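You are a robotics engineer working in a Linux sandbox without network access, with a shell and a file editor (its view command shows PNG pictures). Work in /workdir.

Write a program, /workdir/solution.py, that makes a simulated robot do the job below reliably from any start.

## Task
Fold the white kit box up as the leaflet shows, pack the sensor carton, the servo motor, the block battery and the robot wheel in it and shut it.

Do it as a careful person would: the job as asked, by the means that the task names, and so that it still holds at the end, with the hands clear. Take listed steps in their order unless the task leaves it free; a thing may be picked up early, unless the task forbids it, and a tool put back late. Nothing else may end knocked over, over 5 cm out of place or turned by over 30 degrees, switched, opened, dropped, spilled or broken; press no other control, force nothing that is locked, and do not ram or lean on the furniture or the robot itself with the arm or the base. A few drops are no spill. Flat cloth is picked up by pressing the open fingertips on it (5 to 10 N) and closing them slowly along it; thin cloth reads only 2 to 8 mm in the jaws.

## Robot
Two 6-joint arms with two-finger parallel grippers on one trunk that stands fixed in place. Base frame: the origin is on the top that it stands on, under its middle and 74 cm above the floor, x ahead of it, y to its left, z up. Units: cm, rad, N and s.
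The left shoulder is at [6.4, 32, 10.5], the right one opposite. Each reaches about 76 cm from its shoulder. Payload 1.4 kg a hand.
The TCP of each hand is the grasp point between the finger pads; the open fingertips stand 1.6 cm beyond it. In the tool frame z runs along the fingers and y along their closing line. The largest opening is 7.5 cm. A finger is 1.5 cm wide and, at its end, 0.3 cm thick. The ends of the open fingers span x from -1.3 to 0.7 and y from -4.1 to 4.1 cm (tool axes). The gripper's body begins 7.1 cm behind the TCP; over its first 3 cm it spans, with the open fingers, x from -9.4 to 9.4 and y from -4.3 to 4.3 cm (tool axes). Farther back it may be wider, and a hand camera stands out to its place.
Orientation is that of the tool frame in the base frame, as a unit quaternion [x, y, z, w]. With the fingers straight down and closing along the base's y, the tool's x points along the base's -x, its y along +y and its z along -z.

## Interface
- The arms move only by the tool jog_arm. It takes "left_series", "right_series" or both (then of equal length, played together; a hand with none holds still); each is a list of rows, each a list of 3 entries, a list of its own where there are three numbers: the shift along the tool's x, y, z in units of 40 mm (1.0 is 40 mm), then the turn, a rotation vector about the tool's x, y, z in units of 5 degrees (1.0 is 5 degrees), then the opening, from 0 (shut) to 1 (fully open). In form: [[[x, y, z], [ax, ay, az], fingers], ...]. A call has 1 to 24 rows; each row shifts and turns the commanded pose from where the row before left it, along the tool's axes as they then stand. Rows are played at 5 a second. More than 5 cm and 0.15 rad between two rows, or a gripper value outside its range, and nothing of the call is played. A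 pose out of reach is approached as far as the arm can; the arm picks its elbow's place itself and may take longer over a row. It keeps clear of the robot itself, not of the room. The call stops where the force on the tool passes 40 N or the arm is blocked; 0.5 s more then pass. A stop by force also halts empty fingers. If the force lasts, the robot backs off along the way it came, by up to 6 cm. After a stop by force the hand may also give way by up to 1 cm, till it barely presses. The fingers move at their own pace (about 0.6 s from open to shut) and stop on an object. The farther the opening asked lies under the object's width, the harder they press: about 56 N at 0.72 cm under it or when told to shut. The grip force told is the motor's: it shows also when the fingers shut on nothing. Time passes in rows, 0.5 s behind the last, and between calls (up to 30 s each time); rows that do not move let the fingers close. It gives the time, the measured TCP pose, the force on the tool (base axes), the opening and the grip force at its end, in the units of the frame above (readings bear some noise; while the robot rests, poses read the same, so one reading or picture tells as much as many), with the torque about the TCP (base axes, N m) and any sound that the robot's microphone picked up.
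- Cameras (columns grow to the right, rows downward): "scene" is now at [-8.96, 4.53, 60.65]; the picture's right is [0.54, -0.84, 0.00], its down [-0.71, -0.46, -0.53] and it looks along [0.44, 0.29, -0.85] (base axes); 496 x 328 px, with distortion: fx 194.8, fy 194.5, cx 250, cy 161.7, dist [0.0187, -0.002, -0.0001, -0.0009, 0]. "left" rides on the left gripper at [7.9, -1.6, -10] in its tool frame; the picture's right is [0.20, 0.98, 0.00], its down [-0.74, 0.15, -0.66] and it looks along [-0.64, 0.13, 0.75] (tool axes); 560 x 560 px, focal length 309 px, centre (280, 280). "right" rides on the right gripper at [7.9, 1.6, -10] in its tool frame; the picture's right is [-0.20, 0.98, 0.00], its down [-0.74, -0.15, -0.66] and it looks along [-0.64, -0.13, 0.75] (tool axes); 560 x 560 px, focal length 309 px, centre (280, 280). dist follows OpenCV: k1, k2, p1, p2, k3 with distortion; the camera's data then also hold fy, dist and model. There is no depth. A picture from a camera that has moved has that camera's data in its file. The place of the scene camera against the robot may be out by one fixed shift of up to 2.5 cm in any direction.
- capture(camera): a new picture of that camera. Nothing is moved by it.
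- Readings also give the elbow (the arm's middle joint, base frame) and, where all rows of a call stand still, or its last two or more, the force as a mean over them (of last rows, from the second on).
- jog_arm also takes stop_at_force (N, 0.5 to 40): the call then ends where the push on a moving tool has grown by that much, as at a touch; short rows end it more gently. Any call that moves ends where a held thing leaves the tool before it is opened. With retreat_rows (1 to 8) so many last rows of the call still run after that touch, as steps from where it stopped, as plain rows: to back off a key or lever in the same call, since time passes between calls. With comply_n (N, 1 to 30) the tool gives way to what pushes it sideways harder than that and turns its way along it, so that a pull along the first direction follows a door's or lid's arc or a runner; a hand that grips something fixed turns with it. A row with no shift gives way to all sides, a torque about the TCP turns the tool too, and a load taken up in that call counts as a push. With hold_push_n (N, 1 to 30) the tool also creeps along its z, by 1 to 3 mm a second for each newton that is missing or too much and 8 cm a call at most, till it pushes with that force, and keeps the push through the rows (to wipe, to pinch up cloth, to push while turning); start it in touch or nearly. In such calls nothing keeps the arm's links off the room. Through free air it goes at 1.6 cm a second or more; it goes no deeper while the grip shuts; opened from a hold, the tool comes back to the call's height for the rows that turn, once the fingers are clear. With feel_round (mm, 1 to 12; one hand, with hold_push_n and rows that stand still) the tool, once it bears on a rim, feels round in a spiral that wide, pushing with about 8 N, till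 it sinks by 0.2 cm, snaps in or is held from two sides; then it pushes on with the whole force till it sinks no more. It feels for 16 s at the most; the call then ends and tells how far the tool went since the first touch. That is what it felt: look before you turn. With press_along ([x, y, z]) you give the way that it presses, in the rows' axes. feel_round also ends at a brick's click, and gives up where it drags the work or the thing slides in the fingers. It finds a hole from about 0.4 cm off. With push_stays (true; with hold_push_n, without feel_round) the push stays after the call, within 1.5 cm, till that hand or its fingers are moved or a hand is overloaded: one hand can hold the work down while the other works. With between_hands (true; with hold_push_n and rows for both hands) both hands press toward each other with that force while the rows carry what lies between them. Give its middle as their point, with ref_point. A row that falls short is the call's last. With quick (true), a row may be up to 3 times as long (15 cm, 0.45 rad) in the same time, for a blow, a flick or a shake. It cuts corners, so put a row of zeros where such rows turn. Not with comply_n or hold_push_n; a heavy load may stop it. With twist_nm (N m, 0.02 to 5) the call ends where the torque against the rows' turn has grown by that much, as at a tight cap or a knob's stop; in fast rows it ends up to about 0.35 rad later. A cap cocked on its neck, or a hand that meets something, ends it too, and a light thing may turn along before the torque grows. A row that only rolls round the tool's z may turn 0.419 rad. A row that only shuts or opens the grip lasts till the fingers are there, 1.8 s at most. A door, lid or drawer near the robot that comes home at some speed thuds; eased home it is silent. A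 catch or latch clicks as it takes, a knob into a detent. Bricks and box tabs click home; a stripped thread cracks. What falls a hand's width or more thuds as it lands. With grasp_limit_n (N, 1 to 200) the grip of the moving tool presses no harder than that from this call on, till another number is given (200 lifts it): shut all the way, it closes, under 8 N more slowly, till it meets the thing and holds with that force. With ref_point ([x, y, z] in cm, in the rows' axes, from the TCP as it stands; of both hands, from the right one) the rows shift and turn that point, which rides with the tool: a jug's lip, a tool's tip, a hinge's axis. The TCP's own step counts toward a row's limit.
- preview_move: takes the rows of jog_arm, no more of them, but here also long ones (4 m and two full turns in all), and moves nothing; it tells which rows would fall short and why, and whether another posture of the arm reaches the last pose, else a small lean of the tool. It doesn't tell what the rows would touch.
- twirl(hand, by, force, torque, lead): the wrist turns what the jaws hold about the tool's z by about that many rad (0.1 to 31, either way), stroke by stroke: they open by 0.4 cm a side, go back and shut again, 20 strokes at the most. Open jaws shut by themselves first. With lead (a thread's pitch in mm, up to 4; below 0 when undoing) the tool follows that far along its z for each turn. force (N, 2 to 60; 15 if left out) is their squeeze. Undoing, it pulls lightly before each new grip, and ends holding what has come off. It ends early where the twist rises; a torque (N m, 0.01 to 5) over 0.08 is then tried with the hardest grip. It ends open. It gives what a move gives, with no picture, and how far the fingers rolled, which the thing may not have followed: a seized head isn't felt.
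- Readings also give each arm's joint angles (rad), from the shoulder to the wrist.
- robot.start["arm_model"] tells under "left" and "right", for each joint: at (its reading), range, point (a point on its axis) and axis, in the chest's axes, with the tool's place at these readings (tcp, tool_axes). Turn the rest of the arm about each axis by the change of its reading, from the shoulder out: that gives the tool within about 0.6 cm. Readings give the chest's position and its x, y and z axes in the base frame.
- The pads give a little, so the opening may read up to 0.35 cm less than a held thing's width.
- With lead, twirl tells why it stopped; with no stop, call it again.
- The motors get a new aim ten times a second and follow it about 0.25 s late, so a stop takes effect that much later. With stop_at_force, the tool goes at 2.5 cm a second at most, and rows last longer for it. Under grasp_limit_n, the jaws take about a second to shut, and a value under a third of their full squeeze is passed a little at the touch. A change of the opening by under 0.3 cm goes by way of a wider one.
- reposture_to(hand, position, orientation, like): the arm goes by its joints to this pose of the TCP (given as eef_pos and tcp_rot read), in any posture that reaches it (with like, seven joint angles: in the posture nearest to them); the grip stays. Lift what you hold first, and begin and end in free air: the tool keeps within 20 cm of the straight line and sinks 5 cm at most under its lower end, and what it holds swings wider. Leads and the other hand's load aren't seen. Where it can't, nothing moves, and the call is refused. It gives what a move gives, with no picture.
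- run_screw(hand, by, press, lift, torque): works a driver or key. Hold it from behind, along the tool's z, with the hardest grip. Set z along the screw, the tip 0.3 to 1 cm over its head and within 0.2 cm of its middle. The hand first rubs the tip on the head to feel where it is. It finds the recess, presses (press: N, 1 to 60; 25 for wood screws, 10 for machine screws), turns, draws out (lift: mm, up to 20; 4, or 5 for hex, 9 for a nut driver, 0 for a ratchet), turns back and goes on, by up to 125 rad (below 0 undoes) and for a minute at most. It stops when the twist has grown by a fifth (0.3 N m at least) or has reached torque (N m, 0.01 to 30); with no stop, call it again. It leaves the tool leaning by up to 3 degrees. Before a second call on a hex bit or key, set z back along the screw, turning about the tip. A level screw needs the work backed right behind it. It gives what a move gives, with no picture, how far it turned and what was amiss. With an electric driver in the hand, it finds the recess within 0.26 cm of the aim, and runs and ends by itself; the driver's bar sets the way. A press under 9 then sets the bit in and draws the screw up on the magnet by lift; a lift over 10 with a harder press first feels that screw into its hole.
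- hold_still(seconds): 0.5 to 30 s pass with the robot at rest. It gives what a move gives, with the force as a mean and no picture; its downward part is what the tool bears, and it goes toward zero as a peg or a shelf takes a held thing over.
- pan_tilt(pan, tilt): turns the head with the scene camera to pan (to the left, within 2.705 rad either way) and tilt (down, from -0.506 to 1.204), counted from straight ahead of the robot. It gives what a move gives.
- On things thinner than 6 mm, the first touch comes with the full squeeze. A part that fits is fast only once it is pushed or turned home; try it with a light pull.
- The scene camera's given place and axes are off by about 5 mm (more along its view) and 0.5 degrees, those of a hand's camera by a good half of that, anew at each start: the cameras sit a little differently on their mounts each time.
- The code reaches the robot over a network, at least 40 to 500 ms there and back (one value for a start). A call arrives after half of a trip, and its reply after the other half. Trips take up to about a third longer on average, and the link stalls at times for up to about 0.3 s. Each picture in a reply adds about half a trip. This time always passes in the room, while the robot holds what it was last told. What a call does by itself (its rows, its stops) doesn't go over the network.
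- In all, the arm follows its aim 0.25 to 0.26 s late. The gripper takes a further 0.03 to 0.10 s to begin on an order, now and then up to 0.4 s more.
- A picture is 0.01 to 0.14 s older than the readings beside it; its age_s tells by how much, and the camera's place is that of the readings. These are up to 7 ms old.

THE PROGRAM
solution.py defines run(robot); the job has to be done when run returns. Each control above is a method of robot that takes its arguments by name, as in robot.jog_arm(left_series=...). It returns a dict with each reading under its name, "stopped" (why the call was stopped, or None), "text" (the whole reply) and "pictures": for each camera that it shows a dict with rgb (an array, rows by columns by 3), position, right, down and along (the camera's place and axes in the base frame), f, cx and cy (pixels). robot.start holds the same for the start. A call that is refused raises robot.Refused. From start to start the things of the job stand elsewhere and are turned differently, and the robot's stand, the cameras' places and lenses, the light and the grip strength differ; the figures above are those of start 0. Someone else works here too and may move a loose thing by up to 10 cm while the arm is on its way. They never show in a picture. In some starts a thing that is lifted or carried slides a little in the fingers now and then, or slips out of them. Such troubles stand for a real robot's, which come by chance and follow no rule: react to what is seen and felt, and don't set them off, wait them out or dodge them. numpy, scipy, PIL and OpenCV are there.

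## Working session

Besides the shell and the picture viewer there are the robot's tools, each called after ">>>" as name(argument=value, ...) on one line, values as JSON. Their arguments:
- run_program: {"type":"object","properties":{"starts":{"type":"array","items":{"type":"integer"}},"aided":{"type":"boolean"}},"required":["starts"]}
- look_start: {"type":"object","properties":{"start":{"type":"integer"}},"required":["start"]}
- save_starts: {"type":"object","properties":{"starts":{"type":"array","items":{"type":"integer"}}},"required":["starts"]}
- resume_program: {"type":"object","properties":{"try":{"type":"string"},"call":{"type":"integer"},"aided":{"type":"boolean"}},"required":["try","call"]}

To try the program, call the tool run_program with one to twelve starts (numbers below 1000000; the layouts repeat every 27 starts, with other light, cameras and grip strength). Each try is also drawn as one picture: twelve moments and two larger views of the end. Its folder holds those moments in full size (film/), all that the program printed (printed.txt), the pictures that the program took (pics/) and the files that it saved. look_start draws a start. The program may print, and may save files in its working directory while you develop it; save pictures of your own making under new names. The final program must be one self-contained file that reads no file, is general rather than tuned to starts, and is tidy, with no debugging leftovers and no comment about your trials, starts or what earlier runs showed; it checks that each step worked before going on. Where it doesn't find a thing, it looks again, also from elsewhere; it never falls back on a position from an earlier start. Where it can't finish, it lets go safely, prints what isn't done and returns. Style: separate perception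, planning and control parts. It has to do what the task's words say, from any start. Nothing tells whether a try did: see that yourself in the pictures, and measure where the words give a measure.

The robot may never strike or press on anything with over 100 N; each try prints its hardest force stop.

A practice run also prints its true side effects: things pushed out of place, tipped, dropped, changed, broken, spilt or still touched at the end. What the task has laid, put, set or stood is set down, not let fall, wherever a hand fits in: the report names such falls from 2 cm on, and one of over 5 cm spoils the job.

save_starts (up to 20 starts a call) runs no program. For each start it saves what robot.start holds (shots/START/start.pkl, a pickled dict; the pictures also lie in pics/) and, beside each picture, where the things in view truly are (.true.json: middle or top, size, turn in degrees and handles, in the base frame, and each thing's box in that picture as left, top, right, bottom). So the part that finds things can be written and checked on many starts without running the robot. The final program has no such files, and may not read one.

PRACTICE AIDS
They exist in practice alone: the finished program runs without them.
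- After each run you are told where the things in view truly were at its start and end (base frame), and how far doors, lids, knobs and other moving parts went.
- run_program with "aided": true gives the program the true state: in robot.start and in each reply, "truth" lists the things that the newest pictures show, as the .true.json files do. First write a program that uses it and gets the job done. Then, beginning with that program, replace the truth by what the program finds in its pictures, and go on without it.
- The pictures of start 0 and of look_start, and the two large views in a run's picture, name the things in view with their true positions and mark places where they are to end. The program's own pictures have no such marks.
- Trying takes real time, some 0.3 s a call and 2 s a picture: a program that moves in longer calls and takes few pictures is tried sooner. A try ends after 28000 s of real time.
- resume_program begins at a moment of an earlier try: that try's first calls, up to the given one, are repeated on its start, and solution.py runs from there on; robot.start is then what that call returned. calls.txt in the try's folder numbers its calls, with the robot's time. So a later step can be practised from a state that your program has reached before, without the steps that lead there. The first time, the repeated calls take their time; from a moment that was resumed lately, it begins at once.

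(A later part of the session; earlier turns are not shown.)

View /workdir/view/a.png

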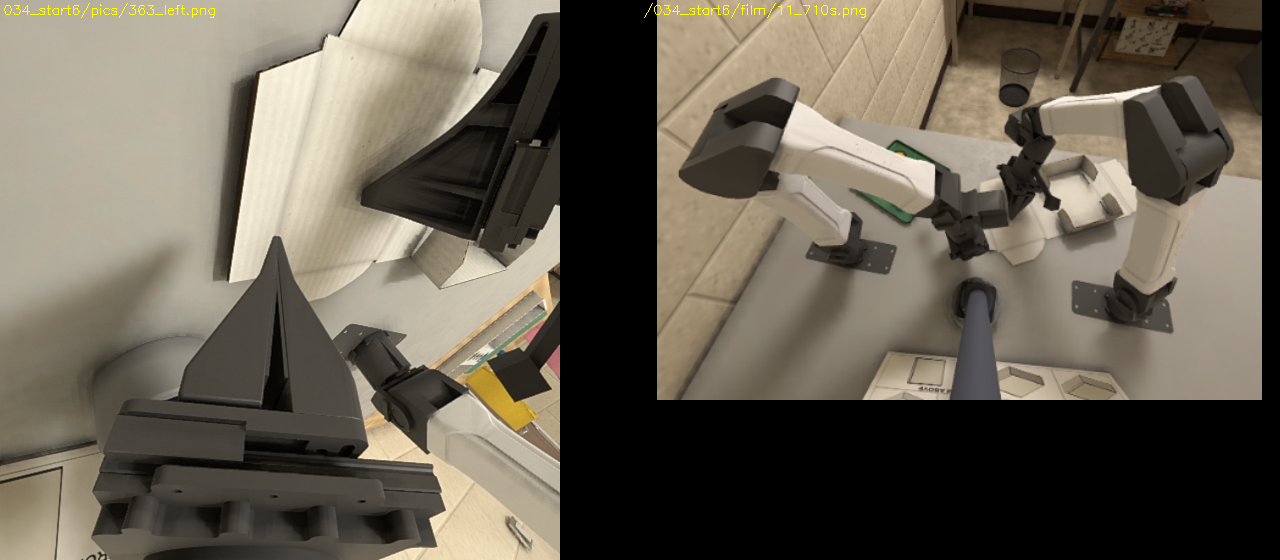

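```bash
cd /workdir && cat > tools/tips.py <<'E'
# usage: tips.py RUN MARK t0 t1 : estimated tips in the box frame, by the state at MARK
import sys,pickle,glob,numpy as np
exec(''.join(open(f).read() for f in sorted(glob.glob('/workdir/src/[a-e]_*.py'))))
np.set_printoptions(precision=2,suppress=True,linewidth=200)
d=glob.glob(f'/workdir/runs/{sys.argv[1]}*')[0]; log=pickle.load(open(d+'/log.pkl','rb')); S=pickle.load(open(d+'/states.pkl','rb'))
E=Estimate(); vars(E).update(pickle.loads(S[sys.argv[2]][1])['E']); a,b=float(sys.argv[3]),float(sys.argv[4])
print(E.x[36:]*[1,1,57.3]); print(E.x[:18]); print(E.x[18:36])
for i,(n,k,o) in enumerate(log):
    if a<=o.get('time',-1)<=b:
        for h in HANDS:
            if h+'_series' in k:
                q=inverse(h,np.array(o[h+'_eef_pos']),Rotation.from_quat(o[h+'_tcp_rot']).as_matrix())[0]; p,R=E.true_pose(h,q)
                print(i,'%.1f'%o['time'],h[0],len(k[h+'_series']),'tip',(p+R@fingertip(0,0)-E.origin)@E.heading,'z',R[:,2]@E.heading,'F',np.array(o[h+'_ft_force'])@E.heading,'q',q,'w',o[h+'_gripper_width'])
E
python3 tools/tips.py 034 liftFL 680 712;  python3 tools/tips.py 034 liftW+ 560 590
```

```text
[ 30.15 -19.45 -60.68]
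[-0.01  0.02  0.02  0.03  0.03  0.06 -0.02  0.2   0.04 -0.    0.   -0.02  0.5  -0.   -0.03  0.   -0.03  0.01]
[ 0.   -0.    0.01 -0.04 -0.06 -0.01 -0.11  0.04  0.02  0.01 -0.   -0.   -0.23 -0.41 -0.   -0.01 -0.01  0.  ]
218 680.4 r 1 tip [-23.98  -0.64   0.22] z [ 0.06 -0.01 -1.  ] F [ 0.58 -1.82 -0.8 ] q [1.13 0.48 1.64 1.08 1.64 0.63] w 7.51
219 681.2 r 1 tip [-24.04  -0.61   0.24] z [ 0.05 -0.01 -1.  ] F [-0.5  -0.07 -0.3 ] q [1.13 0.48 1.64 1.08 1.64 0.63] w 7.51
220 683.4 r 8 tip [-24.22  -0.75  -0.43] z [ 0.05 -0.02 -1.  ] F [ 5.75 -3.23 32.9 ] q [1.13 0.5  1.65 1.06 1.63 0.63] w 7.45
221 684.3 r 1 tip [-23.87  -0.74  -0.49] z [ 0.06 -0.03 -1.  ] F [-4.67  1.48 33.4 ] q [1.13 0.5  1.65 1.06 1.64 0.62] w 6.88
222 687.7 r 14 tip [-23.22  -0.81   0.76] z [-0.35 -0.02 -0.94] F [-2.84 -2.19 32.3 ] q [0.94 0.3  1.94 0.79 1.27 0.46] w 6.24
223 689.5 r 6 tip [-23.7   -0.69   4.56] z [-0.35 -0.03 -0.94] F [-0.38  0.56 -2.1 ] q [0.94 0.27 1.82 0.94 1.27 0.48] w 7.47
225 694.4 r 3 tip [-17.28  -0.75   5.2 ] z [-0.42 -0.26 -0.87] F [ 0.08 -4.75 -1.3 ] q [0.7  0.43 1.68 1.26 1.12 0.15] w 0.0
226 696.6 r 8 tip [-17.43  -0.51   0.29] z [-0.42 -0.25 -0.87] F [ 2.46 -0.92 19.6 ] q [0.71 0.5  1.77 1.08 1.12 0.17] w 0.0
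227 701.2 l 20 tip [-27.41   0.07   5.64] z [ 0.47 -0.01 -0.88] F [1.5  0.42 1.1 ] q [ 1.43 -0.37  2.41  0.57  1.67 -1.31] w 0.01
229 703.4 l 6 tip [-27.52  -0.3   -0.03] z [ 0.48  0.01 -0.88] F [-10.36  -1.29  18.4 ] q [ 1.47 -0.25  2.58  0.28  1.71 -1.27] w 0.01
230 704.2 l 1 tip [-27.55  -0.34  -0.05] z [ 0.48  0.   -0.88] F [-8.59 -3.66 14.1 ] q [ 1.47 -0.26  2.59  0.28  1.7  -1.28] w 0.01
231 705.0 l 1 tip [-27.54  -0.34  -0.04] z [ 0.48  0.   -0.88] F [-6.36 -3.77 12.3 ] q [ 1.47 -0.26  2.59  0.28  1.7  -1.28] w 0.01
232 705.7 l 1 tip [-27.54  -0.34  -0.04] z [ 0.48  0.   -0.88] F [-6.62 -3.62 12.2 ] q [ 1.47 -0.26  2.59  0.28  1.7  -1.28] w 0.01
233 709.9 l 19 tip [-28.16   0.06  -0.05] z [ 0.23 -0.01 -0.97] F [-1.19  0.33  3.3 ] q [ 1.38 -0.1   2.36  0.59  1.57 -1.33] w 0.02
[ 30.48 -19.73 -59.51]
[-0.01  0.01  0.02  0.03  0.03  0.06 -0.02  0.2   0.04 -0.    0.   -0.01  0.49 -0.02 -0.05  0.   -0.02  0.01]
[ 0.   -0.    0.01 -0.04 -0.06 -0.01 -0.11  0.03  0.03  0.01 -0.   -0.   -0.23 -0.4  -0.01 -0.01 -0.01  0.  ]
158 561.6 l 11 tip [-19.2   11.65   5.94] z [ 0.25 -0.45 -0.86] F [-4.29 -1.77 -0.5 ] q [ 0.63  0.46  1.49  1.09  0.98 -0.49] w 0.0
160 563.7 l 6 tip [-19.28  11.45   0.05] z [ 0.25 -0.46 -0.85] F [-2.12  1.13  7.1 ] q [ 0.63  0.52  1.65  0.87  0.97 -0.49] w 0.0
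161 564.5 l 1 tip [-19.32  11.61   0.14] z [ 0.25 -0.46 -0.85] F [0.87 0.3  3.6 ] q [ 0.62  0.52  1.65  0.87  0.97 -0.49] w 0.0
162 565.2 l 1 tip [-19.31  11.44   0.11] z [ 0.26 -0.46 -0.85] F [1.52 2.59 7.5 ] q [ 0.63  0.52  1.66  0.86  0.97 -0.49] w 0.0
163 566.0 l 1 tip [-19.36  11.41   0.07] z [ 0.25 -0.46 -0.85] F [-1.72  0.43  6.1 ] q [ 0.63  0.52  1.66  0.87  0.97 -0.49] w 0.0
164 571.0 l 21 tip [-19.14   4.67   0.15] z [ 0.2  -0.48 -0.85] F [-1.31  1.12 12.5 ] q [ 0.8   0.47  1.73  0.8   0.98 -0.29] w 0.0
166 588.7 l 8 tip [-19.24   9.74   5.51] z [ 0.24 -0.47 -0.85] F [-2.42 -1.36 -1.8 ] q [ 0.67  0.45  1.54  1.05  0.97 -0.45] w 0.0
```

```bash
cd /workdir && python3 - <<'E'
import pickle,numpy as np
np.set_printoptions(precision=2,suppress=True,linewidth=200)
log=pickle.load(open('/workdir/runs/034_start6/log.pkl','rb'))
for i in (17,18,131,132,220,221):
    n,k,o=log[i]; h='left' if 'left_series' in k else 'right'
    print(i,h,k.get('grasp_limit_n'),o[h+'_ft_force'],o[h+'_wrist_torque'],o[h+'_joint angles'])
    for r in k[h+'_series']: print('    ',np.array(r[0])*4,np.array(r[1])*5,round(r[2]*7.5,2))
print(log[132][2]['text'][-600:])
E
python3 tools/tips.py 034 roll 515 527
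```

```text
17 right None [4.1, -0.5, 31.7] [0.18, 0.41, 0.1] [1.11, 0.454, 0.0, 1.702, 0.937, 1.648, 0.079]
     [0.55 0.13 1.76] [ 0.11  1.41 -0.13] 7.5
     [0.34 0.26 0.87] [-0.47  1.12  0.02] 7.5
     [0.35 0.25 0.87] [-0.48  1.12  0.03] 7.5
     [0.36 0.24 0.87] [-0.49  1.12  0.05] 7.5
     [0.36 0.24 0.85] [-0.5   1.09  0.06] 7.5
     [0.37 0.23 0.84] [-0.51  1.08  0.08] 7.5
     [0.37 0.22 0.84] [-0.52  1.08  0.09] 7.5
     [0.38 0.22 0.83] [-0.53  1.08  0.11] 7.5
18 right 20 [-4.0, 2.3, 28.1] [-0.31, -0.38, -0.02] [1.103, 0.454, 0.0, 1.702, 0.937, 1.651, 0.075]
     [ 0.03 -2.05 -0.08] [ 3.05  0.07 -0.26] 5.01
131 left None [-4.6, 0.7, 27.9] [0.2, -0.36, 0.15] [0.942, 0.611, 0.0, 1.466, 1.03, 1.489, -0.194]
     [ 0.73 -0.07  0.84] [ 0.21  1.09 -0.17] 7.5
     [0.16 0.37 0.99] [-0.41  0.71  0.09] 7.5
     [0.17 0.36 0.99] [-0.42  0.71  0.11] 7.5
     [0.19 0.35 0.99] [-0.42  0.71  0.12] 7.5
     [0.21 0.34 0.99] [-0.43  0.72  0.13] 7.5
     [0.21 0.28 0.99] [-0.44  0.72  0.09] 7.5
     [0.22 0.23 0.99] [-0.45  0.73  0.15] 7.5
     [0.23 0.22 0.99] [-0.46  0.73  0.16] 7.5
132 left 20 [-0.3, -1.8, 3.8] [0.05, -0.02, -0.03] [0.944, 0.592, 0.0, 1.464, 1.056, 1.477, -0.19]
     [-0.17 -2.29 -0.09] [ 3.28 -0.22 -0.46] 5.24
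220 right None [0.0, -6.6, 32.9] [0.62, 0.06, 0.0] [1.131, 0.499, 0.0, 1.646, 1.065, 1.632, 0.627]
     [ 0.27 -0.03  1.83] [ 0.9   0.82 -0.01] 7.5
     [-0.15  0.15  0.86] [ 0.48 -0.06  0.1 ] 7.5
     [-0.15  0.16  0.79] [ 0.39 -0.18  0.11] 7.5
     [-0.14  0.16  0.79] [ 0.37 -0.18  0.11] 7.5
     [-0.13  0.16  0.79] [ 0.35 -0.19  0.12] 7.5
     [-0.07  0.18  0.8 ] [ 0.24 -0.07  0.13] 7.5
     [-0.06  0.15  0.87] [ 0.13 -0.05  0.24] 7.5
     [-0.05  0.15  0.87] [ 0.11 -0.06  0.23] 7.5
221 right 20 [-1.0, 4.8, 33.4] [-0.4, -0.17, 0.0] [1.126, 0.497, 0.0, 1.653, 1.063, 1.635, 0.623]
     [ 0.37 -2.53 -0.08] [ 3.72  0.64 -0.83] 5.24
: [-1.7, 0.0, 0.3]
right_wrist_torque: [0.0, 0.01, -0.01]
right_gripper_width: 3.51
right_gripper_force: 0.0
right_joint angles: [-0.101, -0.101, 0.0, 1.602, 1.201, 1.573, 0.0]
right_elbow: [5.54, -29.79, 36.78]
left joints allow a turn about the tool's z of: [1.92, -2.269]
chest position: [0.0, -0.0, 10.5]
chest axes: [[1.0, 0.0, 0.0], [0.0, 1.0, 0.0], [0.0, 0.0, 1.0]]
head pan, tilt: [0.201, 1.059]
stops so far: 1, the hardest at 40 N
stopped in row 1 (left hand): the force on the tool passed its limit at 40 N (the readings are from after the stop); the commanded pose is now the measured one
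[30.16 -2.01 19.66]
[-0.01  0.01  0.02  0.03  0.03  0.06 -0.01  0.2   0.05 -0.    0.   -0.01  0.5  -0.01 -0.06  0.   -0.02  0.01]
[ 0.   -0.    0.01 -0.03 -0.06 -0.01 -0.12  0.04  0.05  0.01 -0.   -0.   -0.24 -0.4  -0.01 -0.01 -0.01  0.  ]
126 517.4 l 10 tip [-1.2   2.75  6.52] z [-0.04 -0.01 -1.  ] F [-0.51 -0.24  0.4 ] q [ 0.93  0.56  1.26  1.27  1.48 -0.2 ] w 7.49
128 519.3 l 5 tip [-1.52  3.14  1.04] z [-0.04 -0.01 -1.  ] F [-0.3   0.64  1.2 ] q [ 0.94  0.57  1.45  1.06  1.48 -0.19] w 7.49
129 520.1 l 1 tip [-1.32  3.16  0.7 ] z [-0.05 -0.   -1.  ] F [-2.07  5.2  -0.9 ] q [ 0.94  0.58  1.45  1.06  1.47 -0.19] w 7.49
130 520.8 l 1 tip [-1.39  2.88  0.74] z [-0.04 -0.01 -1.  ] F [-0.47  1.65  0.6 ] q [ 0.94  0.58  1.45  1.05  1.47 -0.2 ] w 7.49
131 523.0 l 8 tip [-1.35  3.27 -0.74] z [-0.04  0.02 -1.  ] F [-4.1   2.21 27.9 ] q [ 0.94  0.61  1.47  1.03  1.49 -0.19] w 7.48
132 523.9 l 1 tip [-1.67  3.56  0.09] z [-0.05  0.02 -1.  ] F [-0.89 -1.59  3.8 ] q [ 0.94  0.59  1.46  1.06  1.48 -0.19] w 7.17
133 525.2 l 4 tip [-1.65  3.46  4.14] z [-0.05  0.01 -1.  ] F [ 0.26  0.44 -2.3 ] q [ 0.94  0.56  1.35  1.2   1.47 -0.19] w 7.47
135 526.9 l 1 tip [-1.03  3.16  5.14] z [-0.04 -0.   -1.  ] F [ 1.3  -2.91 -1.3 ] q [ 0.93  0.56  1.31  1.23  1.48 -0.2 ] w 7.47
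```

```bash
cd /workdir && python3 - <<'E'
s=open('src/c_shapes.py').read()
s=s.replace("CREASE = 0.1  # N cm that a crease resists with for each degree of bending","CREASE = 1.7  # N cm that each cm of a crease resists with, once it is bent by ELASTIC degrees\nELASTIC = 14")
s=s.replace("""        ready, seated, free = stop(flat, FULL_OPENING), flat - 0.012, stop(tilts[-1], FULL_OPENING)
        return [[ready.shifted(6 * Z), ready.shifted(0.6 * Z)],
                through([ready.shifted(0.6 * Z), ready, stop(seated, FULL_OPENING, self.PRESS, 0.15)]),
                [stop(seated, spans[0], self.PRESS, 0.15, True)],
""","""        ready, seated, free = stop(flat, FULL_OPENING), flat - 0.012, stop(tilts[-1], FULL_OPENING)
        pinned, gripping = stop(seated, FULL_OPENING, self.PRESS, 0.15), stop(seated, spans[0], self.PRESS, 0.15, True)
        return [[ready.shifted(6 * Z), ready.shifted(0.6 * Z)], through([ready.shifted(0.6 * Z), ready, pinned]),
                [gripping.but(force=pinned.force + share * (gripping.force - pinned.force)) for share in (0.2, 0.4, 0.6, 0.8, 1)],
""")
s=s.replace("""        start, lever = self.angles[self.name], self.length - 1.2
        arc = [at(a, force=2 + CREASE * a / lever) for a in np.linspace(start, self.end, int((self.end - start) / 9) + 2)]
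        back = [at(a, force=2 * CREASE * (a - 85) / lever) for a in np.linspace(self.end, 85, 6)[1:]]
        ready, clear = at(start, gap=0.9), at(70, gap=0.8)
        return [[from_above(ready, 7), ready], arc, back + [clear, from_above(clear, 7)]]
""","""        start, torque = self.angles[self.name], CREASE * self.width
        arc = [at(a, force=torque * min(1, 0.3 + (a - start) / ELASTIC) / np.interp(a, (15, 70, 100), (0.6 * self.length, self.length, self.length - 0.9)))
               for a in np.linspace(start, self.end, int((self.end - start) / 8) + 2)]
        back = [at(a, force=torque * share / self.length) for a, share in np.linspace((self.end, 0.7), (85, 0), 6)[1:]]
        ready, clear = at(start, gap=1.8), at(70, gap=0.8)
        return [[from_above(ready, 7), ready], [at(start, gap=0.8)] + arc, back + [clear, from_above(clear, 7)]]
""")
s=s.replace("""        crease, self.out, self.length = LEAVES[name]
        self.near, self.rim""","""        crease, self.out, self.length = LEAVES[name]
        self.width = np.ptp(PANELS[name].outline @ np.cross(self.out, Z)[:2])
        self.near, self.rim""")
s=s.replace("""        ready = at(self.start, self.angles, gap=0.9)
        totals = np.r_[np.arange(self.start, 190, 7), np.linspace(192, 266, 10)]
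        arc = [at(total, self.rolled(total), force=np.interp(total, (0, 180, 230), (1.5, 2.5, 0))) for total in totals]
""","""        ready = at(self.start, self.angles, gap=2.2)
        totals = np.r_[np.arange(self.start, 190, 7), np.linspace(192, 266, 10)]
        arc = [at(self.start, self.angles, gap=gap) for gap in (1.1, 0)]
        arc += [at(total, self.rolled(total), force=np.interp(total, (0, 30, 180, 230), (2, 4.5, 3.5, 0))) for total in totals]
""")
s=s.replace("force=CREASE * a / 6) for a","force=a / 60) for a")
s=s.replace("ready, clear = at(start, gap=1.0), at(rest - 10, gap=0.6)","ready, clear = at(start, gap=1.3), at(rest - 10, gap=0.6)")
s=s.replace("place[2] = max(place[2], 0.1)","place[2] = max(place[2], 0.15)")
open('src/c_shapes.py','w').write(s)
E
cat > exp/t.py <<'E'
SIM=dict(box=(30.4,-2.6,109),angles={'right side':76,'left side':84,'inner wall':14,'left front ear':90,'right front ear':90,'left back ear':90,'right back ear':90})
def main(d):
    for g in GROUPS[3:7]: group(d,g)
E
cat mim/go.py | head -40; cat exp/c2.py exp/t.py > /tmp/x.py; time python3 mim/go.py /tmp/x.py
```

```text
# usage: go.py exp/file.py [python kwargs for Sim]
import os; os.environ["OMP_NUM_THREADS"]=os.environ["OPENBLAS_NUM_THREADS"]="1"
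import sys,glob,traceback; sys.path[:0]=['/workdir/mim','/workdir/tools']
from sim import Sim; from mont import mont
src=''.join(open(f).read() for f in sorted(glob.glob('/workdir/src/[a-e]_*.py'))+['/workdir/dev/harness.py']+sys.argv[1].split(','))
open('/tmp/mimsrc.py','w').write(src); exec(compile(src,'/tmp/mimsrc.py','exec'))
for kw in sys.argv[2:] or ['']:
    kw=eval('dict(%s)'%kw); ARG=kw.pop('arg',None); sim=Sim(**{**globals().get('SIM',{}),**kw}); d=Dev(Rec(sim),sim); print('---',kw,ARG)
    try: main(d)
    except Exception: traceback.print_exc(limit=-2)
if d.ims: mont(d.ims,'/workdir/view/a.png',4,labels=['']*99)
--- {} None
== roll 
ready   t13 [1.5 l -1 0 15 30] hold [-4.  0.] lean 42 IW=14 S+=76 fe+=90 be+=90 S-=84 fe-=90 be-=90
step    t14 [15.6  0.9  2.7] F[-5.  1.  0.] w-0.12 FW=7 WT=6 IW=25
step    t16 [12.1  0.6  6.7] F[-5. -1. -2.] w-0.12 FW=34 WT=11 IW=34
step    t18 [10.1 -0.5  7.6] F[-4. -3. -4.] w3.61 FW=68 WT=9 IW=28
step    t20 [ 8.9 -1.2  6.5] F[-3. -2. -6.] w5.59 FW=90 WT=6 IW=24
step    t22 [ 9.9 -1.9  5.5] F[-4. -3. -7.] w5.91 WT=3 IW=16 fe+=91 fe-=92
step    t23 [ 8.5 -2.   4.5] F[-2. -2. -6.] w2.62 WT=5 IW=20
step    t24 [ 8.2 -1.9  4.3] F[-1. -1. -5.] w1.30 FW=87 WT=7 IW=25
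bent    t24 [ 8.2 -1.9  4.3] F[-1. -1. -5.] w1.30 
shut    t25 [ 8.1 -1.8  4.2] F[-1. -1. -5.] w-0.12 FW=81 WT=9 IW=29
left    t27 [ 8.6 -1.   8. ] F[-4.  2.  1.] w2.98 WT=4 IW=19 fe-=94
goal [32.   18.   90.01] 2.5 0 t27 
ready   t38 [1.3 l S+ -1 0] FW=43 WT=1 IW=16
gripped t39 [0.9 7.6 2.9] F[-1.  0.  0.] w0.20 FW=41 S+=88 box [-0.  -0.6  0.2] [0. 1. 0.]
slid    t47 [0.8 8.4 7.1] F[-0.  1.  2.] w3.50 S+=81
ready   t51 [1.3 l S- -1 0] 
gripped t52 [ 1.  -8.3  2.4] F[-1. -0.  3.] w0.29 S-=90 box [-0.  -0.2  0. ] [-0. -0.  0.]
slid    t56 [ 0.9 -8.4  7.4] F[-0.  0.  0.] w3.50 S+=76
== lift W+
ready   t64 [1.0 r 1 -5 1.6] 
touch   t68 [-20.6   8.6   0.2] F[ -0.  -1. -35.] w6.39 [-20.6  11.8   0.1] [-20.6   5.4   0.3] g20  box [-0.   0.2  0. ] [-0. -0. -0.]
lifted  t72 [-20.6   8.6   1.4] F[ -0.  -0. -29.] w5.13 [-20.7  11.    2.4] [-20.6   6.3   0.4] g8 W+=6 box [-0.   0.2  0. ] [-0. -0. -0.]
left    t73 [-20.1   8.4   6.1] F[-1. -0.  1.] w7.50 
ready   t77 [1.3 r 1 0 1.6] 
touch   t81 [-20.5   8.6   0.2] F[ -1.  -1. -35.] w6.14 [-20.5  11.7   0.1] [-20.5   5.6   0.3] g20 
lifted  t84 [-20.5   8.7   1.2] F[ -0.   0. -30.] w5.21 [-20.5  11.1   2.1] [-20.5   6.2   0.4] g1 W+=33
left    t86 [-20.    8.5   5.8] F[-1. -0.  1.] w7.50 W+=12
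== over W+
ready   t99 [2.6 l 180 28 0] hold [-21.   -4.5] lean 0 
bent    t105 [-17.7   5.    1. ] F[ -1.  -3. -10.] w-0.12 W+=166 box [ 0.2 -0.9  0. ] [-0. -0. -2.]
held    t105 [-17.7   4.9   0.7] F[-1. -2. -9.] w-0.12 W+=172 box [ 0.2 -0.9  0. ] [-0.  0. -2.]
left    t108 [-19.   10.    7.2] F[0. 1. 2.] w-0.12 W+=99
goal [30. 20. 60.] 2.5 0 t108 
ready   t115 [1.3 l S+ -1 0] 
gripped t116 [1.  7.9 2.3] F[ 0.  0. -3.] w0.29 S+=89 S-=87 box [-0.1 -0.3  0. ] [-0.  0. -0.]
slid    t120 [0.9 8.7 7.1] F[-1.  0.  2.] w3.50 S+=82 S-=84
== lift W-
ready   t129 [1.5 r -1 0 0] fe-=92
touch   t132 [-18.9  -8.5   0.2] F[  0.   1. -34.] w6.47 [-18.9  -5.3   0.3] [-18.9 -11.7   0. ] g20 IW=14
lifted  t136 [-18.9  -8.5   1.4] F[  0.   2. -27.] w5.13 [-18.9  -6.1   0.4] [-18.9 -10.9   2.4] g8 W-=5
left    t138 [-18.7  -8.9   6.2] F[-0.  1.  1.] w7.50 
ready   t141 [1.5 r -1 0 0] 
touch   t145 [-19.   -8.5   0.2] F[  0.   1. -34.] w6.26 [-19.   -5.4   0.3] [-19.  -11.7   0. ] g20 
lifted  t148 [-18.9  -8.5   1.3] F[  0.   1. -27.] w5.10 [-18.9  -6.1   0.4] [-18.9 -10.8   2.2] g7 W-=11
left    t150 [-18.7  -9.    6.1] F[-0.  1.  1.] w7.50 
== over W-
ready   t166 [2.5 r 180 28 15] hold [-21.   0.] lean 15 W+=98
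bent    t171 [-19.3  -5.6   1. ] F[  3.   4. -12.] w-0.12 W-=165 box [0.1 0.3 0. ] [0. 0. 1.]
held    t171 [-19.3  -5.5   0.7] F[  3.   4. -10.] w-0.12 W-=173 box [0.1 0.3 0. ] [-0.  0.  1.]
left    t174 [-19.3 -10.    7.2] F[-0. -0.  2.] w-0.12 W-=99
== lift FL
ready   t184 [1.3 l -1 0 0] 
touch   t187 [-24.5  -0.1   0.2] F[  1.  -1. -31.] w6.33 [-21.4  -0.1   0.3] [-27.7  -0.1   0.1] g20 FL=1 box [-0.2 -0.   0. ] [-0. -0.  0.]
lifted  t191 [-24.6  -0.1   1.4] F[  3.  -1. -25.] w5.13 [-22.2  -0.1   0.4] [-26.9  -0.1   2.4] g8  box [-0.2 -0.   0. ] [-0. -0.  0.]
left    t193 [-24.7   0.1   6.3] F[ 1. -0.  1.] w7.50 
ready   t196 [1.4 l -1 0 0] 
touch   t200 [-25.   -0.    0.2] F[  1.  -1. -30.] w5.46 [-22.2  -0.    0.3] [-27.7  -0.    0.2] g16 FL=6 box [-0.2 -0.   0. ] [-0.  0.  0.]
lifted  t203 [-24.6  -0.    1.3] F[  3.  -1. -25.] w5.15 [-22.2  -0.    0.4] [-27.    0.    2.3] g8  box [-0.2 -0.   0. ] [-0. -0.  0.]
left    t205 [-24.7   0.1   6.2] F[ 1. -0.  1.] w7.50 
ready   t209 [1.5 l -1 0 0] 
touch   t212 [-24.9  -0.1   0.2] F[  1.  -1. -30.] w5.40 [-22.2  -0.1   0.3] [-27.6  -0.1   0.2] g12 FL=10
lifted  t215 [-24.6  -0.1   1.2] F[  2.  -1. -25.] w5.16 [-22.2  -0.1   0.4] [-27.   -0.1   2.1] g7 FL=5
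left    t217 [-24.8   0.1   6.1] F[ 1. -0.  1.] w7.50 
== over FL
ready   t229 [2.4 r 0 28 -15] hold [-17.5   0. ] lean 30 S+=80Traceback (most recent call last):
  File "/tmp/mimsrc.py", line 1286, in follow
    self.play({hand: self.aims_for(hand, stops) for hand, stops in paths.items()}, grip_limit)
    ~~~~~~~~~^^^^^^^^^^^^^^^^^^^^^^^^^^^^^^^^^^^^^^^^^^^^^^^^^^^^^^^^^^^^^^^^^^^^^^^^^^^^^^^^^
  File "/tmp/mimsrc.py", line 1336, in play
    raise Blocked(trouble)
Blocked: force

real	1m21.814s
user	1m13.625s
sys	0m1.886s
```

```bash
cd /workdir && grep -n -i "crease\|plastic\|yield\|rest" mim/sim.py | head -30; grep -n "def __init__" -A6 mim/sim.py | head -30
```

```text
74:            i=s.hn.index(n); d.qpos[s.ha[i]]=np.radians(a); s.hi[i]=np.radians(np.interp(a,s.REST[1],s.REST[0]))
75:        s.crease()
80:    REST=np.array([(0,0),(14,0),(19,3),(33,10),(44,16),(55,24),(88,40),(115,54),(138,65),(172,84),(230,112)]).T
81:    def crease(s):
82:        s.hi=np.maximum(s.hi,s.d.qpos[s.ha]); rest=np.radians(np.interp(np.degrees(s.hi),*s.REST))
83:        s.m.qpos_spring[s.ha]=rest; s.m.jnt_stiffness[s.hj]=s.My/np.maximum(s.hi-rest,np.radians(14))
90:            mujoco.mj_step(m,d,10); s.crease()
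143:        mujoco.mj_step(s.m,s.d,10); s.crease()
27:    def __init__(s,box=(24,-14,90),items=None,seed=0,mu_f=.5,mu_t=.4,mu_c=.4,kc=.0134,keep=.52,Lmin=6,fric=1.,err=0.,catch=False,angles=None,obst=''):
28-        s.rng=rng=np.random.default_rng(seed); s.keep=keep; s.catch=catch; meshes=[]; act=[]; eq=[]
29-        def mesh(n,V): meshes.append(f'<mesh name="{n}" vertex="{S_(np.array(V)/100)}"/>'); return n
30-        def panel(n,org):
31-            par,piv,ax,poly,L=PAN[n]; o=np.array([*(piv or (0,0)),0.])
32-            g=f'<geom name="{n}" class="card" type="mesh" mesh="{mesh(n,[(u-o[0],v-o[1],z) for u,v in poly for z in (-.15,.15)])}"/>'
33-            if n=='inner wall':
```

```bash
cd /workdir && python3 - <<'E'
s=open('src/c_shapes.py').read()
a=s.index("class FrontRoll(Task):"); b=s.index("class LidLift(Task):")
s=s[:a]+'''class FrontRoll(Task):
    """Rolls front wall, wall top and inner wall up over the ears; the second finger comes to back the front wall."""

    hold_on, hold_force = ('bottom',), 22
    options = [(abs(v) / 8 + abs(across) / 60 + abs(out - 25) / 30, (blades, v, out, across))
               for blades in (1, -1) for v in (-2, 0, 2) for out in (15, 25) for across in (-30, -15, 0, 15, 30)]

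    def __init__(self, angles):
        super().__init__(angles)
        self.start = sum(angles[name] for name in FRONT_PARTS)
        self.keyframes = np.array([[angles[name] for name in FRONT_PARTS], (angles['front wall'] + 8, angles['wall top'] + 4, angles['inner wall'] + 4),
                                   (90, angles['wall top'] + 8, angles['inner wall'] + 8), (90, 70, 45), (90, 90, 70), (90, 90, 86)])
        self.states, self.near = [self.rolled(total) for total in np.linspace(self.start, 266, 8)], np.array([-4, 0, 0])

    def rolled(self, total):
        return {**self.angles, **{name: np.interp(total, self.keyframes.sum(1), column) for name, column in zip(FRONT_PARTS, self.keyframes.T)}}

    def legs(self, blades, v, out, across):
        def at(total, **how):
            lean, bite = np.interp(total, (205, 266), (out, 1)), np.interp(total, (40, 80, 130, 170, 230, 266), (1.3, 2.2, 1.6, 2, 2, 1.5))
            axes = hanging(blades * Y, lean * X + across * Y)
            touch = functools.partial(push_on, 'inner wall', self.rolled(total), (16.4, v), -X, bite, axes, finger=-int(np.sign(axes[0, 1])))
            backing = (np.interp(total, (185, 215, 245, 266), (8.2, 7.4, 7.0, 6.9)) - touch().place[0]) / np.cos(np.radians(lean))
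            opening = np.interp(total, (115, 150, 185), (0, 6, 0)) + np.interp(total, (150, 185), (0, backing))
            return touch(opening=JAW_STEP * round(opening / JAW_STEP), **how)

        ready, upright = at(self.start, gap=2.2), self.keyframes[2].sum()
        totals = np.r_[np.arange(self.start, 190, 6), np.linspace(192, 266, 12)]
        arc = [at(self.start, gap=1.1)] + [at(total, force=np.interp(total, (self.start, self.start + 20, upright, upright + 20, 190, 235), (1.5, 4, 3, 6.5, 7, 0)))
                                            for total in totals]
        shut = Stop([HALF_LENGTH - 0.36, arc[-1].place[1], arc[-1].place[2]], arc[-1].axes, 0.0)
        free = shut.but(opening=3.0)
        return [[from_above(ready, 7), ready], arc, [shut, shut], [free, free, from_above(free, 7)]]


'''+s[b:]
open('src/c_shapes.py','w').write(s)
E
cat > /tmp/x.py <<'E'
SIM=dict(box=(30.4,-2.6,109),angles={'right side':76,'left side':84,'inner wall':14,'left front ear':90,'right front ear':90,'left back ear':90,'right back ear':90})
def main(d):
    d.STEP=5; d.CONTACTS=1.5; d.SHOW=('step','shut'); d.VIEW=(90,15,(8,0,4),30); d.roll_front()
E
time python3 mim/go.py /tmp/x.py
```

```text
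--- {} None
ready   t13 [1.5 l -1 0 15 30] hold [-4.  0.] lean 42 IW=14 S+=76 fe+=90 be+=90 S-=84 fe-=90 be-=90 | 
step    t15 [16.   0.9  1.7] F[-4.  1.  0.] w-0.12 FW=4 WT=4 IW=20 | inner wall/l f-1 0 4
step    t16 [13.9  0.9  5. ] F[-5. -0. -1.] w-0.12 FW=18 WT=12 IW=34 | inner wall/l f-1 0 5
step    t18 [ 9.8 -0.2  7.6] F[-4. -1. -1.] w-0.12 FW=55 WT=9 IW=29 | inner wall/l f-1 0 4
step    t19 [ 6.1 -0.5  7.9] F[-3. -2. -3.] w1.31 FW=89 WT=8 IW=26 | inner wall/l f-1 0 4
step    t21 [ 6.8 -0.7  6.3] F[-2. -3. -8.] w5.93 FW=92 WT=24 IW=37 fe+=98 fe-=104 | l front ear/front wall 4, inner wall/l f-1 0 8
step    t23 [ 5.8 -0.8  5.4] F[  1.  -3. -10.] w4.64 WT=45 S+=81 fe+=102 fe-=95 | r front ear/inner wall 2, inner wall/l f-1 0 9
step    t24 [ 6.  -0.8  5. ] F[  2.  -4. -10.] w3.65 FW=81 WT=64 S+=85 fe+=92 fe-=88 | inner wall/l f-1 0 10
step    t26 [ 6.  -0.9  5.1] F[  1.  -6. -11.] w2.40 FW=86 WT=69 S+=86 S-=86 fe-=90 | front wall/l f1 0 6, inner wall/l f-1 0 13
step    t27 [ 6.5 -1.   5.4] F[  2.  -6. -13.] w1.32 FW=83 WT=78 IW=27 fe+=89 S-=88 | inner wall/l f-1 0 15
bent    t27 [ 6.5 -1.   5.4] F[  2.  -6. -13.] w1.32  | inner wall/l f-1 0 15
shut    t28 [ 9.4 -1.6  5.4] F[-3. -3. -8.] w-0.12 FW=52 WT=50 IW=19 S+=82 | inner wall/l f-1 0 6
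left    t29 [ 8.1 -0.9  8. ] F[-3.  2.  1.] w2.99 FW=65 WT=47 | inner wall/l f-1 0 2
real	0m21.351s
user	0m17.579s
sys	0m0.330s
```

```bash
cd /workdir && python3 - <<'E'
s=open('src/c_shapes.py').read()
a=s.index("class FrontRoll(Task):"); b=s.index("class LidLift(Task):")
s=s[:a]+'''class FrontRoll(Task):
    """Rolls front wall, wall top and inner wall up over the ears, and squeezes the double wall till its tabs catch.

    Once the front wall stands, one finger pushes the inner wall over and down while the other comes to back the front wall.
    """

    hold_on, hold_force = ('bottom',), 22
    options = [(abs(v) / 8 + abs(across) / 60 + abs(out - 25) / 30, (blades, v, out, across))
               for blades in (1, -1) for v in (-2, 0, 2) for out in (15, 25) for across in (-30, -15, 0, 15, 30)]
    # The leading fingertip's u and z, the share of the lean that is left, the opening, and the push along u and z.
    OVER_AND_DOWN = ((5.4, 8.0, 1, 0, -6, -1), (4.2, 7.5, 0.7, 2, -5.5, -4.5), (3.3, 6.3, 0.3, 4.3, -3, -8), (3.0, 5, 0.1, 4.3, -1, -10),
                     (3.0, 3, 0, 4.3, 1, -9), (3.2, 1.6, 0, 4.3, 1, -3), (4.6, 1.5, 0, 2.6, 0, 0))

    def __init__(self, angles):
        super().__init__(angles)
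        self.states, self.near = [self.raised(wall) for wall in np.linspace(angles['front wall'], 90, 5)], np.array([-4, 0, 0])

    def raised(self, wall):
        give = min((wall - self.angles['front wall']) / 2, 8)
        return {**self.angles, 'front wall': wall, **{name: self.angles[name] + give for name in FRONT_PARTS[1:]}}

    def legs(self, blades, v, out, across):
        def axes(share):
            return hanging(blades * Y, share * out * X + across * Y)

        def at(wall, **how):
            return push_on('inner wall', self.raised(wall), (16.4, v), -X, np.interp(wall, (10, 50), (1.3, 2)), axes(1), finger=finger, **how)

        finger, start = -int(np.sign(axes(1)[0, 1])), self.angles['front wall']
        up = [at(wall, force=np.interp(wall - start, (0, 8, 70), (1.5, 4, 3))) for wall in np.linspace(start, 84, int(abs(84 - start) / 5) + 2)]
        over = [Stop((u, up[-1].place[1], z), axes(share), opening, fingertip(finger, opening), (along, 0, down))
                for u, z, share, opening, along, down in self.OVER_AND_DOWN if u < up[-1].place[0]]
        shut = Stop([HALF_LENGTH - 0.36, *over[-1].place[1:]], axes(0), 0.0)
        ready, free = at(start, gap=2.2), shut.but(opening=3.0)
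        return [[from_above(ready, 7), ready], [at(start, gap=1.1)] + up + through(up[-1:] + over, 0.6), [shut] * 3, [free, free, from_above(free, 7)]]


'''+s[b:]
open('src/c_shapes.py','w').write(s)
E
time python3 mim/go.py /tmp/x.py "" "box=(26,0,90),mu_f=.35,catch=True"
```

```text
--- {} None
ready   t16 [1.1 l -1 0 15 30] hold [-4.  0.] lean 30 IW=14 S+=76 fe+=90 be+=90 S-=84 fe-=90 be-=90 | 
step    t17 [15.5  1.   2.8] F[-5.  0. -1.] w-0.12 FW=8 WT=6 IW=25 | inner wall/l f-1 0 5
step    t19 [13.4  1.   5.6] F[-5. -1. -2.] w-0.12 FW=23 WT=11 IW=34 | inner wall/l f-1 0 6
step    t21 [ 9.9 -0.3  7.7] F[-4. -2. -2.] w-0.12 FW=55 WT=9 IW=29 | inner wall/l f-1 0 4
step    t22 [ 5.4 -0.6  8. ] F[-4. -1. -2.] w-0.12 FW=89 IW=27 | inner wall/l f-1 0 4
step    t24 [ 4.1 -0.6  6.1] F[-1. -0. -7.] w3.53 FW=92 WT=41 IW=38 S+=80 fe+=102 fe-=104 | r front ear/inner wall 2, l front ear/front wall 3, inner wall/l f-1 0 6
step    t25 [ 4.9 -0.6  5.4] F[  1.  -3. -15.] w4.33 FW=84 WT=62 S+=84 fe+=93 fe-=90 | r front ear/inner wall 2, wall top/l f1 0 5, inner wall/l f-1 0 7
step    t27 [ 5.9 -0.8  5. ] F[  3.  -8. -19.] w4.34 FW=72 WT=77 S+=90 fe+=89 S-=90 | r front ear/inner wall 8, l front ear/inner wall 8, wall top/l f1 0 8, inner wall/l f-1 0 13
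step    t28 [ 6.6 -1.5  5.3] F[  2.  -7. -14.] w2.60 FW=67 WT=79 IW=36 | r front ear/inner wall 4, l front ear/inner wall 3, wall top/l f1 0 2, inner wall/l f-1 0 13
bent    t28 [ 6.6 -1.5  5.3] F[  2.  -7. -14.] w2.60  | r front ear/inner wall 4, l front ear/inner wall 3, wall top/l f1 0 2, inner wall/l f-1 0 13
shut    t29 [ 8.5 -1.8  4.8] F[ -1.  -5. -10.] w-0.12 FW=32 WT=85 S+=85 fe-=88 | inner wall/l f-1 0 8
left    t31 [ 8.1 -1.5  8. ] F[-3.  1.  1.] w2.99 FW=63 WT=50 IW=19 S+=82 fe+=94 | inner wall/l f-1 0 2
--- {'box': (26, 0, 90), 'mu_f': 0.35, 'catch': True} NoneTraceback (most recent call last):
  File "/tmp/mimsrc.py", line 1536, in roll_front
    hand, (arc, shut, leave) = self.begin(FrontRoll(self.angles))
                               ~~~~~~~~~~^^^^^^^^^^^^^^^^^^^^^^^^
  File "/tmp/mimsrc.py", line 1447, in begin
    raise Failed('the hands do not reach it')
Failed: the hands do not reach it

real	0m15.473s
user	0m12.559s
sys	0m0.249s
```

```bash
cd /workdir && python3 - <<'E'
s=open('src/c_shapes.py').read()
a=s.index("    OVER_AND_DOWN = ("); b=s.index("    def __init__(self, angles):",a)
s=s[:a]+'''    OVER_AND_DOWN = ((5.4, 8.0, 1, 0, -6, -1), (4.3, 7.5, 1, 3.5, -5.5, -4.5), (3.5, 6.7, 1, 6, -4, -7), (3.2, 5.8, 1, 4.4, -4, -9),
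                     (3.0, 4.5, 0.9, 4.2, -3, -11), (3.0, 3, 0.5, 3.9, -1, -9), (3.2, 1.7, 0.1, 3.7, 0, -4), (4.6, 1.5, 0, 2.3, 0, 0))

'''+s[b:]
s=s.replace("for out in (15, 25) for across in (-30, -15, 0, 15, 30)]\n    # The","for out in (20, 28) for across in (-40, -30, -15, 0, 15, 30, 40)]\n    # The")
open('src/c_shapes.py','w').write(s)
E
cat tools/map.py | head -30; cat > /tmp/y.py <<'E'
SIM=dict(box=(30.4,-2.6,109),angles={'right side':76,'left side':84,'inner wall':14,'left front ear':90,'right front ear':90,'left back ear':90,'right back ear':90})
def main(d):
    t=FrontRoll(d.angles)
    for h in range(0,181,20):
        print(h,' '.join('%4.1f'%(d.planner.worth_at(np.array([x,y,np.radians(h)]),[t]) or [-9])[0] for x in (20,26,32) for y in (-10,0,10)))
E
time python3 mim/go.py /tmp/y.py
```

```text
import os; os.environ["OMP_NUM_THREADS"]=os.environ["OPENBLAS_NUM_THREADS"]="1"
exec(open('/workdir/tools/src.py').read())
def tasks(phase):
    A={k:0. for k in HINGES}; out={}
    for s in (1,-1): out['lS%+d'%s]=EdgeLift(A,('side',s)); out['S%+d'%s]=Overbend({**A,('side',1):11,('side',-1):11},('side',s),145,('bottom',))
    if phase=='sides': return out
    out={}; A.update({('side',1):84,('side',-1):84})
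    for k in ('front ear','back ear'):
        for s in (1,-1): out[SHORT[k,s]]=EarFold(A,(k,s)); A[k,s]=90
    out['lIW']=EdgeLift(A,'inner wall'); A['inner wall']=11; out['roll']=FrontRoll(A)
    if phase=='front': return out
    out={}; A.update({k:90 for k in ('front wall','wall top','inner wall',('side',1),('side',-1))})
    for n in (('wing',1),('wing',-1),'flap'):
        out['l'+SHORT[n]]=EdgeLift(A,n); A[n]=11; out[SHORT[n]]=Overbend(A,n,175,('lid','back wall') if n!='flap' else ('lid',)); A[n]=95
    out['lLID']=LidLift(A); A.update({'back wall':7,'lid':4}); out['BW']=LidSwing(A,120,('bottom',))
    return out
if __name__=='__main__':
    phase=sys.argv[1]; T=tasks(phase); E=Estimate(); P=Planner(E,Room(E)); res={}; u0={'lid':-12,'front':0,'sides':0}[phase]; print(list(T))
    for yaw in range(-150,181,30):
        for x in (17,23,29):
            row=''
            for y in (0,8,16):
                c=np.array([x,y])-u0*level(yaw)[:2]; E.x[36:]=[*c,np.radians(yaw)]; w=[P.choose(t)[0]-1.5*bool(t.hold_on) for t in T.values()]; res[x,y,yaw]=w
                row+=''.join('.' if v<-9 else str(int(np.clip((v+1.5)*3.2,0,9))) for v in w)+' '
            print('%4d'%yaw if x==17 else '|',row,end='')
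        print(flush=True)
    pickle.dump(res,open(f'/tmp/map_{phase}.pkl','wb'))
--- {} None
0 -9.0 -9.0 -9.0 -9.0 -9.0 -9.0 -9.0 -9.0 -9.0
20 -0.2 -0.2 -0.2 -0.2  0.0 -0.2 -9.0 -9.0 -9.0
40 -9.0  0.1 -0.1 -0.4  0.1 -0.2 -9.0 -9.0 -9.0
60 -0.0  0.4  0.4  0.0  0.4  0.2  0.1 -0.1 -9.0
80  0.1  0.4 -9.0  0.6  0.4 -0.1  0.4  0.4 -0.1
100  0.4 -0.0 -9.0  0.6  0.5 -9.0  0.6  0.6  0.1
120  0.0 -9.0 -9.0  0.5  0.4 -9.0  0.6  0.6 -0.2
140 -9.0 -9.0 -9.0  0.0 -9.0 -9.0  0.2  0.4 -9.0
160 -9.0 -9.0 -9.0 -9.0 -9.0 -9.0  0.1 -0.2 -9.0
180 -9.0 -9.0 -9.0 -9.0 -9.0 -9.0 -9.0 -9.0 -9.0
real	0m53.557s
user	0m39.097s
sys	0m0.303s
```

```bash
cd /workdir && time python3 mim/go.py /tmp/x.py "box=(26,-4,180),catch=True" "box=(26,0,130),mu_f=.35,catch=True"
```

```text
--- {'box': (26, -4, 180), 'catch': True} None
ready   t10 [2.1 l -1 2 28 0] hold [-4.  0.] lean 30 IW=14 S+=76 fe+=90 be+=90 S-=84 fe-=90 be-=90 | 
step    t11 [14.8  2.9  3.3] F[-4.  1.  1.] w-0.12 FW=11 WT=9 IW=29 | tab1/l f-1 0 4
step    t13 [12.3  2.9  6.1] F[-6.  1. -2.] w-0.12 FW=31 WT=11 IW=33 | inner wall/l f-1 0 5
step    t15 [9.1 2.9 7.7] F[-5.  1. -4.] w-0.12 FW=58 IW=31 | inner wall/l f-1 0 5
step    t16 [5.5 2.9 8.1] F[-5.  0. -3.] w-0.12 FW=87 WT=8 IW=27 | inner wall/l f-1 0 3
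step    t18 [5.  2.9 6.8] F[-3. -0. -6.] w4.34 FW=91 WT=16 IW=38 fe+=95 fe-=100 | l front ear/front wall 2, inner wall/l f-1 0 6
step    t19 [4.8 2.9 4.7] F[ -4.   0. -13.] w4.39 WT=45 S+=81 fe+=101 | r front ear/inner wall 2, l front ear/front wall 2, front wall/l f1 0 5, inner wall/l f-1 0 8
step    t21 [4.9 2.9 2.3] F[-0.  0. -9.] w3.93 WT=81 IW=46 S+=88 fe+=93 S-=88 fe-=93 | front wall/l f1 0 2, inner wall/l f-1 0 6
step    t23 [5.6 2.9 1.8] F[ 0.  0. -3.] w2.39 FW=89 WT=93 IW=62 fe+=91 fe-=90 | front wall/l f1 0 9, inner wall/l f-1 0 8
bent    t23 [5.6 2.9 1.8] F[ 0.  0. -3.] w2.39  | front wall/l f1 0 9, inner wall/l f-1 0 8
  ! sound click
shut    t24 [6.3 2.9 1.8] F[-0. -0. -1.] w0.97 WT=90 IW=90 S-=90 | front wall/l f1 0 27, front wall/l f1 1 3, inner wall/l f-1 0 25
left    t25 [6.3 2.9 7.3] F[ 1. -0.  1.] w3.00  | 
--- {'box': (26, 0, 130), 'mu_f': 0.35, 'catch': True} None
ready   t16 [1.6 l -1 0 28 15] hold [-4.  0.] lean 30 IW=14 S+=76 fe+=90 be+=90 S-=84 fe-=90 be-=90 | 
step    t17 [14.8  1.5  3.2] F[-4.  0.  0.] w-0.12 FW=11 WT=8 IW=28 | inner wall/l f-1 0 4
step    t19 [12.2  1.2  6. ] F[-4. -1.  1.] w-0.12 FW=34 WT=10 IW=30 | inner wall/l f-1 0 4
step    t21 [9.4 0.5 7.3] F[-4. -2. -0.] w-0.12 FW=60 IW=27 | inner wall/l f-1 0 4
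step    t22 [5.8 0.1 7.7] F[-4. -1. -1.] w-0.12 FW=88 WT=7 IW=25 | inner wall/l f-1 0 4
step    t24 [ 4.9 -0.   6.5] F[-2. -1. -7.] w4.34 FW=91 WT=20 IW=38 fe+=96 fe-=103 | l front ear/front wall 3, inner wall/l f-1 0 6
step    t25 [ 4.8 -0.   4.5] F[ -3.  -1. -11.] w4.39 WT=51 S+=82 fe+=101 fe-=97 | r front ear/inner wall 2, l front ear/front wall 2, front wall/l f1 0 4, inner wall/l f-1 0 8
step    t27 [4.9 0.  2.2] F[-0. -0. -8.] w3.94 FW=88 WT=90 IW=41 S+=89 fe+=90 S-=89 fe-=90 | front wall/l f1 0 2, inner wall/l f-1 0 6
step    t29 [ 5.6 -0.   1.7] F[ 1. -1. -1.] w2.39 WT=96 IW=61 | r front ear/wall top 2, front wall/l f1 0 4, front wall/l f1 1 4, inner wall/l f-1 0 7
bent    t29 [ 5.6 -0.   1.7] F[ 1. -1. -1.] w2.39  | r front ear/wall top 2, front wall/l f1 0 4, front wall/l f1 1 4, inner wall/l f-1 0 7
  ! sound click
shut    t30 [ 6.3 -0.   1.7] F[ 0. -1. -1.] w0.97 FW=90 WT=90 IW=90 | front wall/l f1 0 20, front wall/l f1 1 5, inner wall/l f-1 0 20, inner wall/l f-1 1 5
left    t31 [ 6.4 -0.4  7.4] F[0. 0. 1.] w3.00  | 
real	0m32.520s
user	0m25.149s
sys	0m0.305s
```

```bash
cd /workdir && python3 - <<'E'
s=open('exp/c2.py').read()
a=s.index("def do(d,step):"); b=s.index("def group(d,steps):")
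s=s[:a]+'''def once(d,k,n):
    if k=='lift': d.lift_edge(n)
    if k=='over': d.STEP=7; d.overbend(n,145 if n in WALLS else 172,('bottom',) if n in WALLS else ('lid',),15)
    if k=='ear': d.fold_ear(n)
    if k=='roll': d.STEP=5; d.roll_front()
    if k=='lidlift': d.lift_lid()
    if k=='swing': d.STEP=8; d.raise_back()
    if k=='shut': d.STEP=6; d.shut_lid()
def good(d,k,n):
    A=d.angles
    return {'lift':lambda:A[n]+(A['wall top'] if n=='inner wall' else 0)>10,'over':lambda:A[n]>70,'ear':lambda:A[n]>70,'roll':lambda:A['inner wall']>80,'lidlift':lambda:A['back wall']>10,'swing':lambda:A['back wall']>35,'shut':lambda:A['lid']>80}[k]()
def do(d,step):
    k,n=step; print('==',k,SHORT.get(n,''))
    for i in range(3):
        try: once(d,k,n)
        except Blocked as e:
            print('BLOCKED',str(e)[:70]); hand=d.choice[1]; h=d.here(hand); h=h.but(opening=max(h.opening,2) if k!='lift' else 7.5); d.follow(hand,[h,h,h.shifted(2*Z),h.shifted(5*Z)],200)
            d.holding={o:s.but(force=0*Z) for o,s in d.holding.items()}; d.let_go(OTHER[hand]); d.E.box_may_have_moved(.5,.03); d.look(hand); d.note('rec',hand)
        d.STEP=0
        if good(d,k,n): break
    else: d.mark('fail'); raise Failed(str(step))
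    d.mark(k+SHORT.get(n,''))
'''+s[b:]
open('exp/c2.py','w').write(s)
E
cat > exp/t.py <<'E'
def main(d):
    for g in GROUPS[3:]: group(d,g)
E
./mk.sh exp/c2.py exp/t.py; python3 tools/resume.py 034 earbe+
```

```text
try 034_start6 call 174
```

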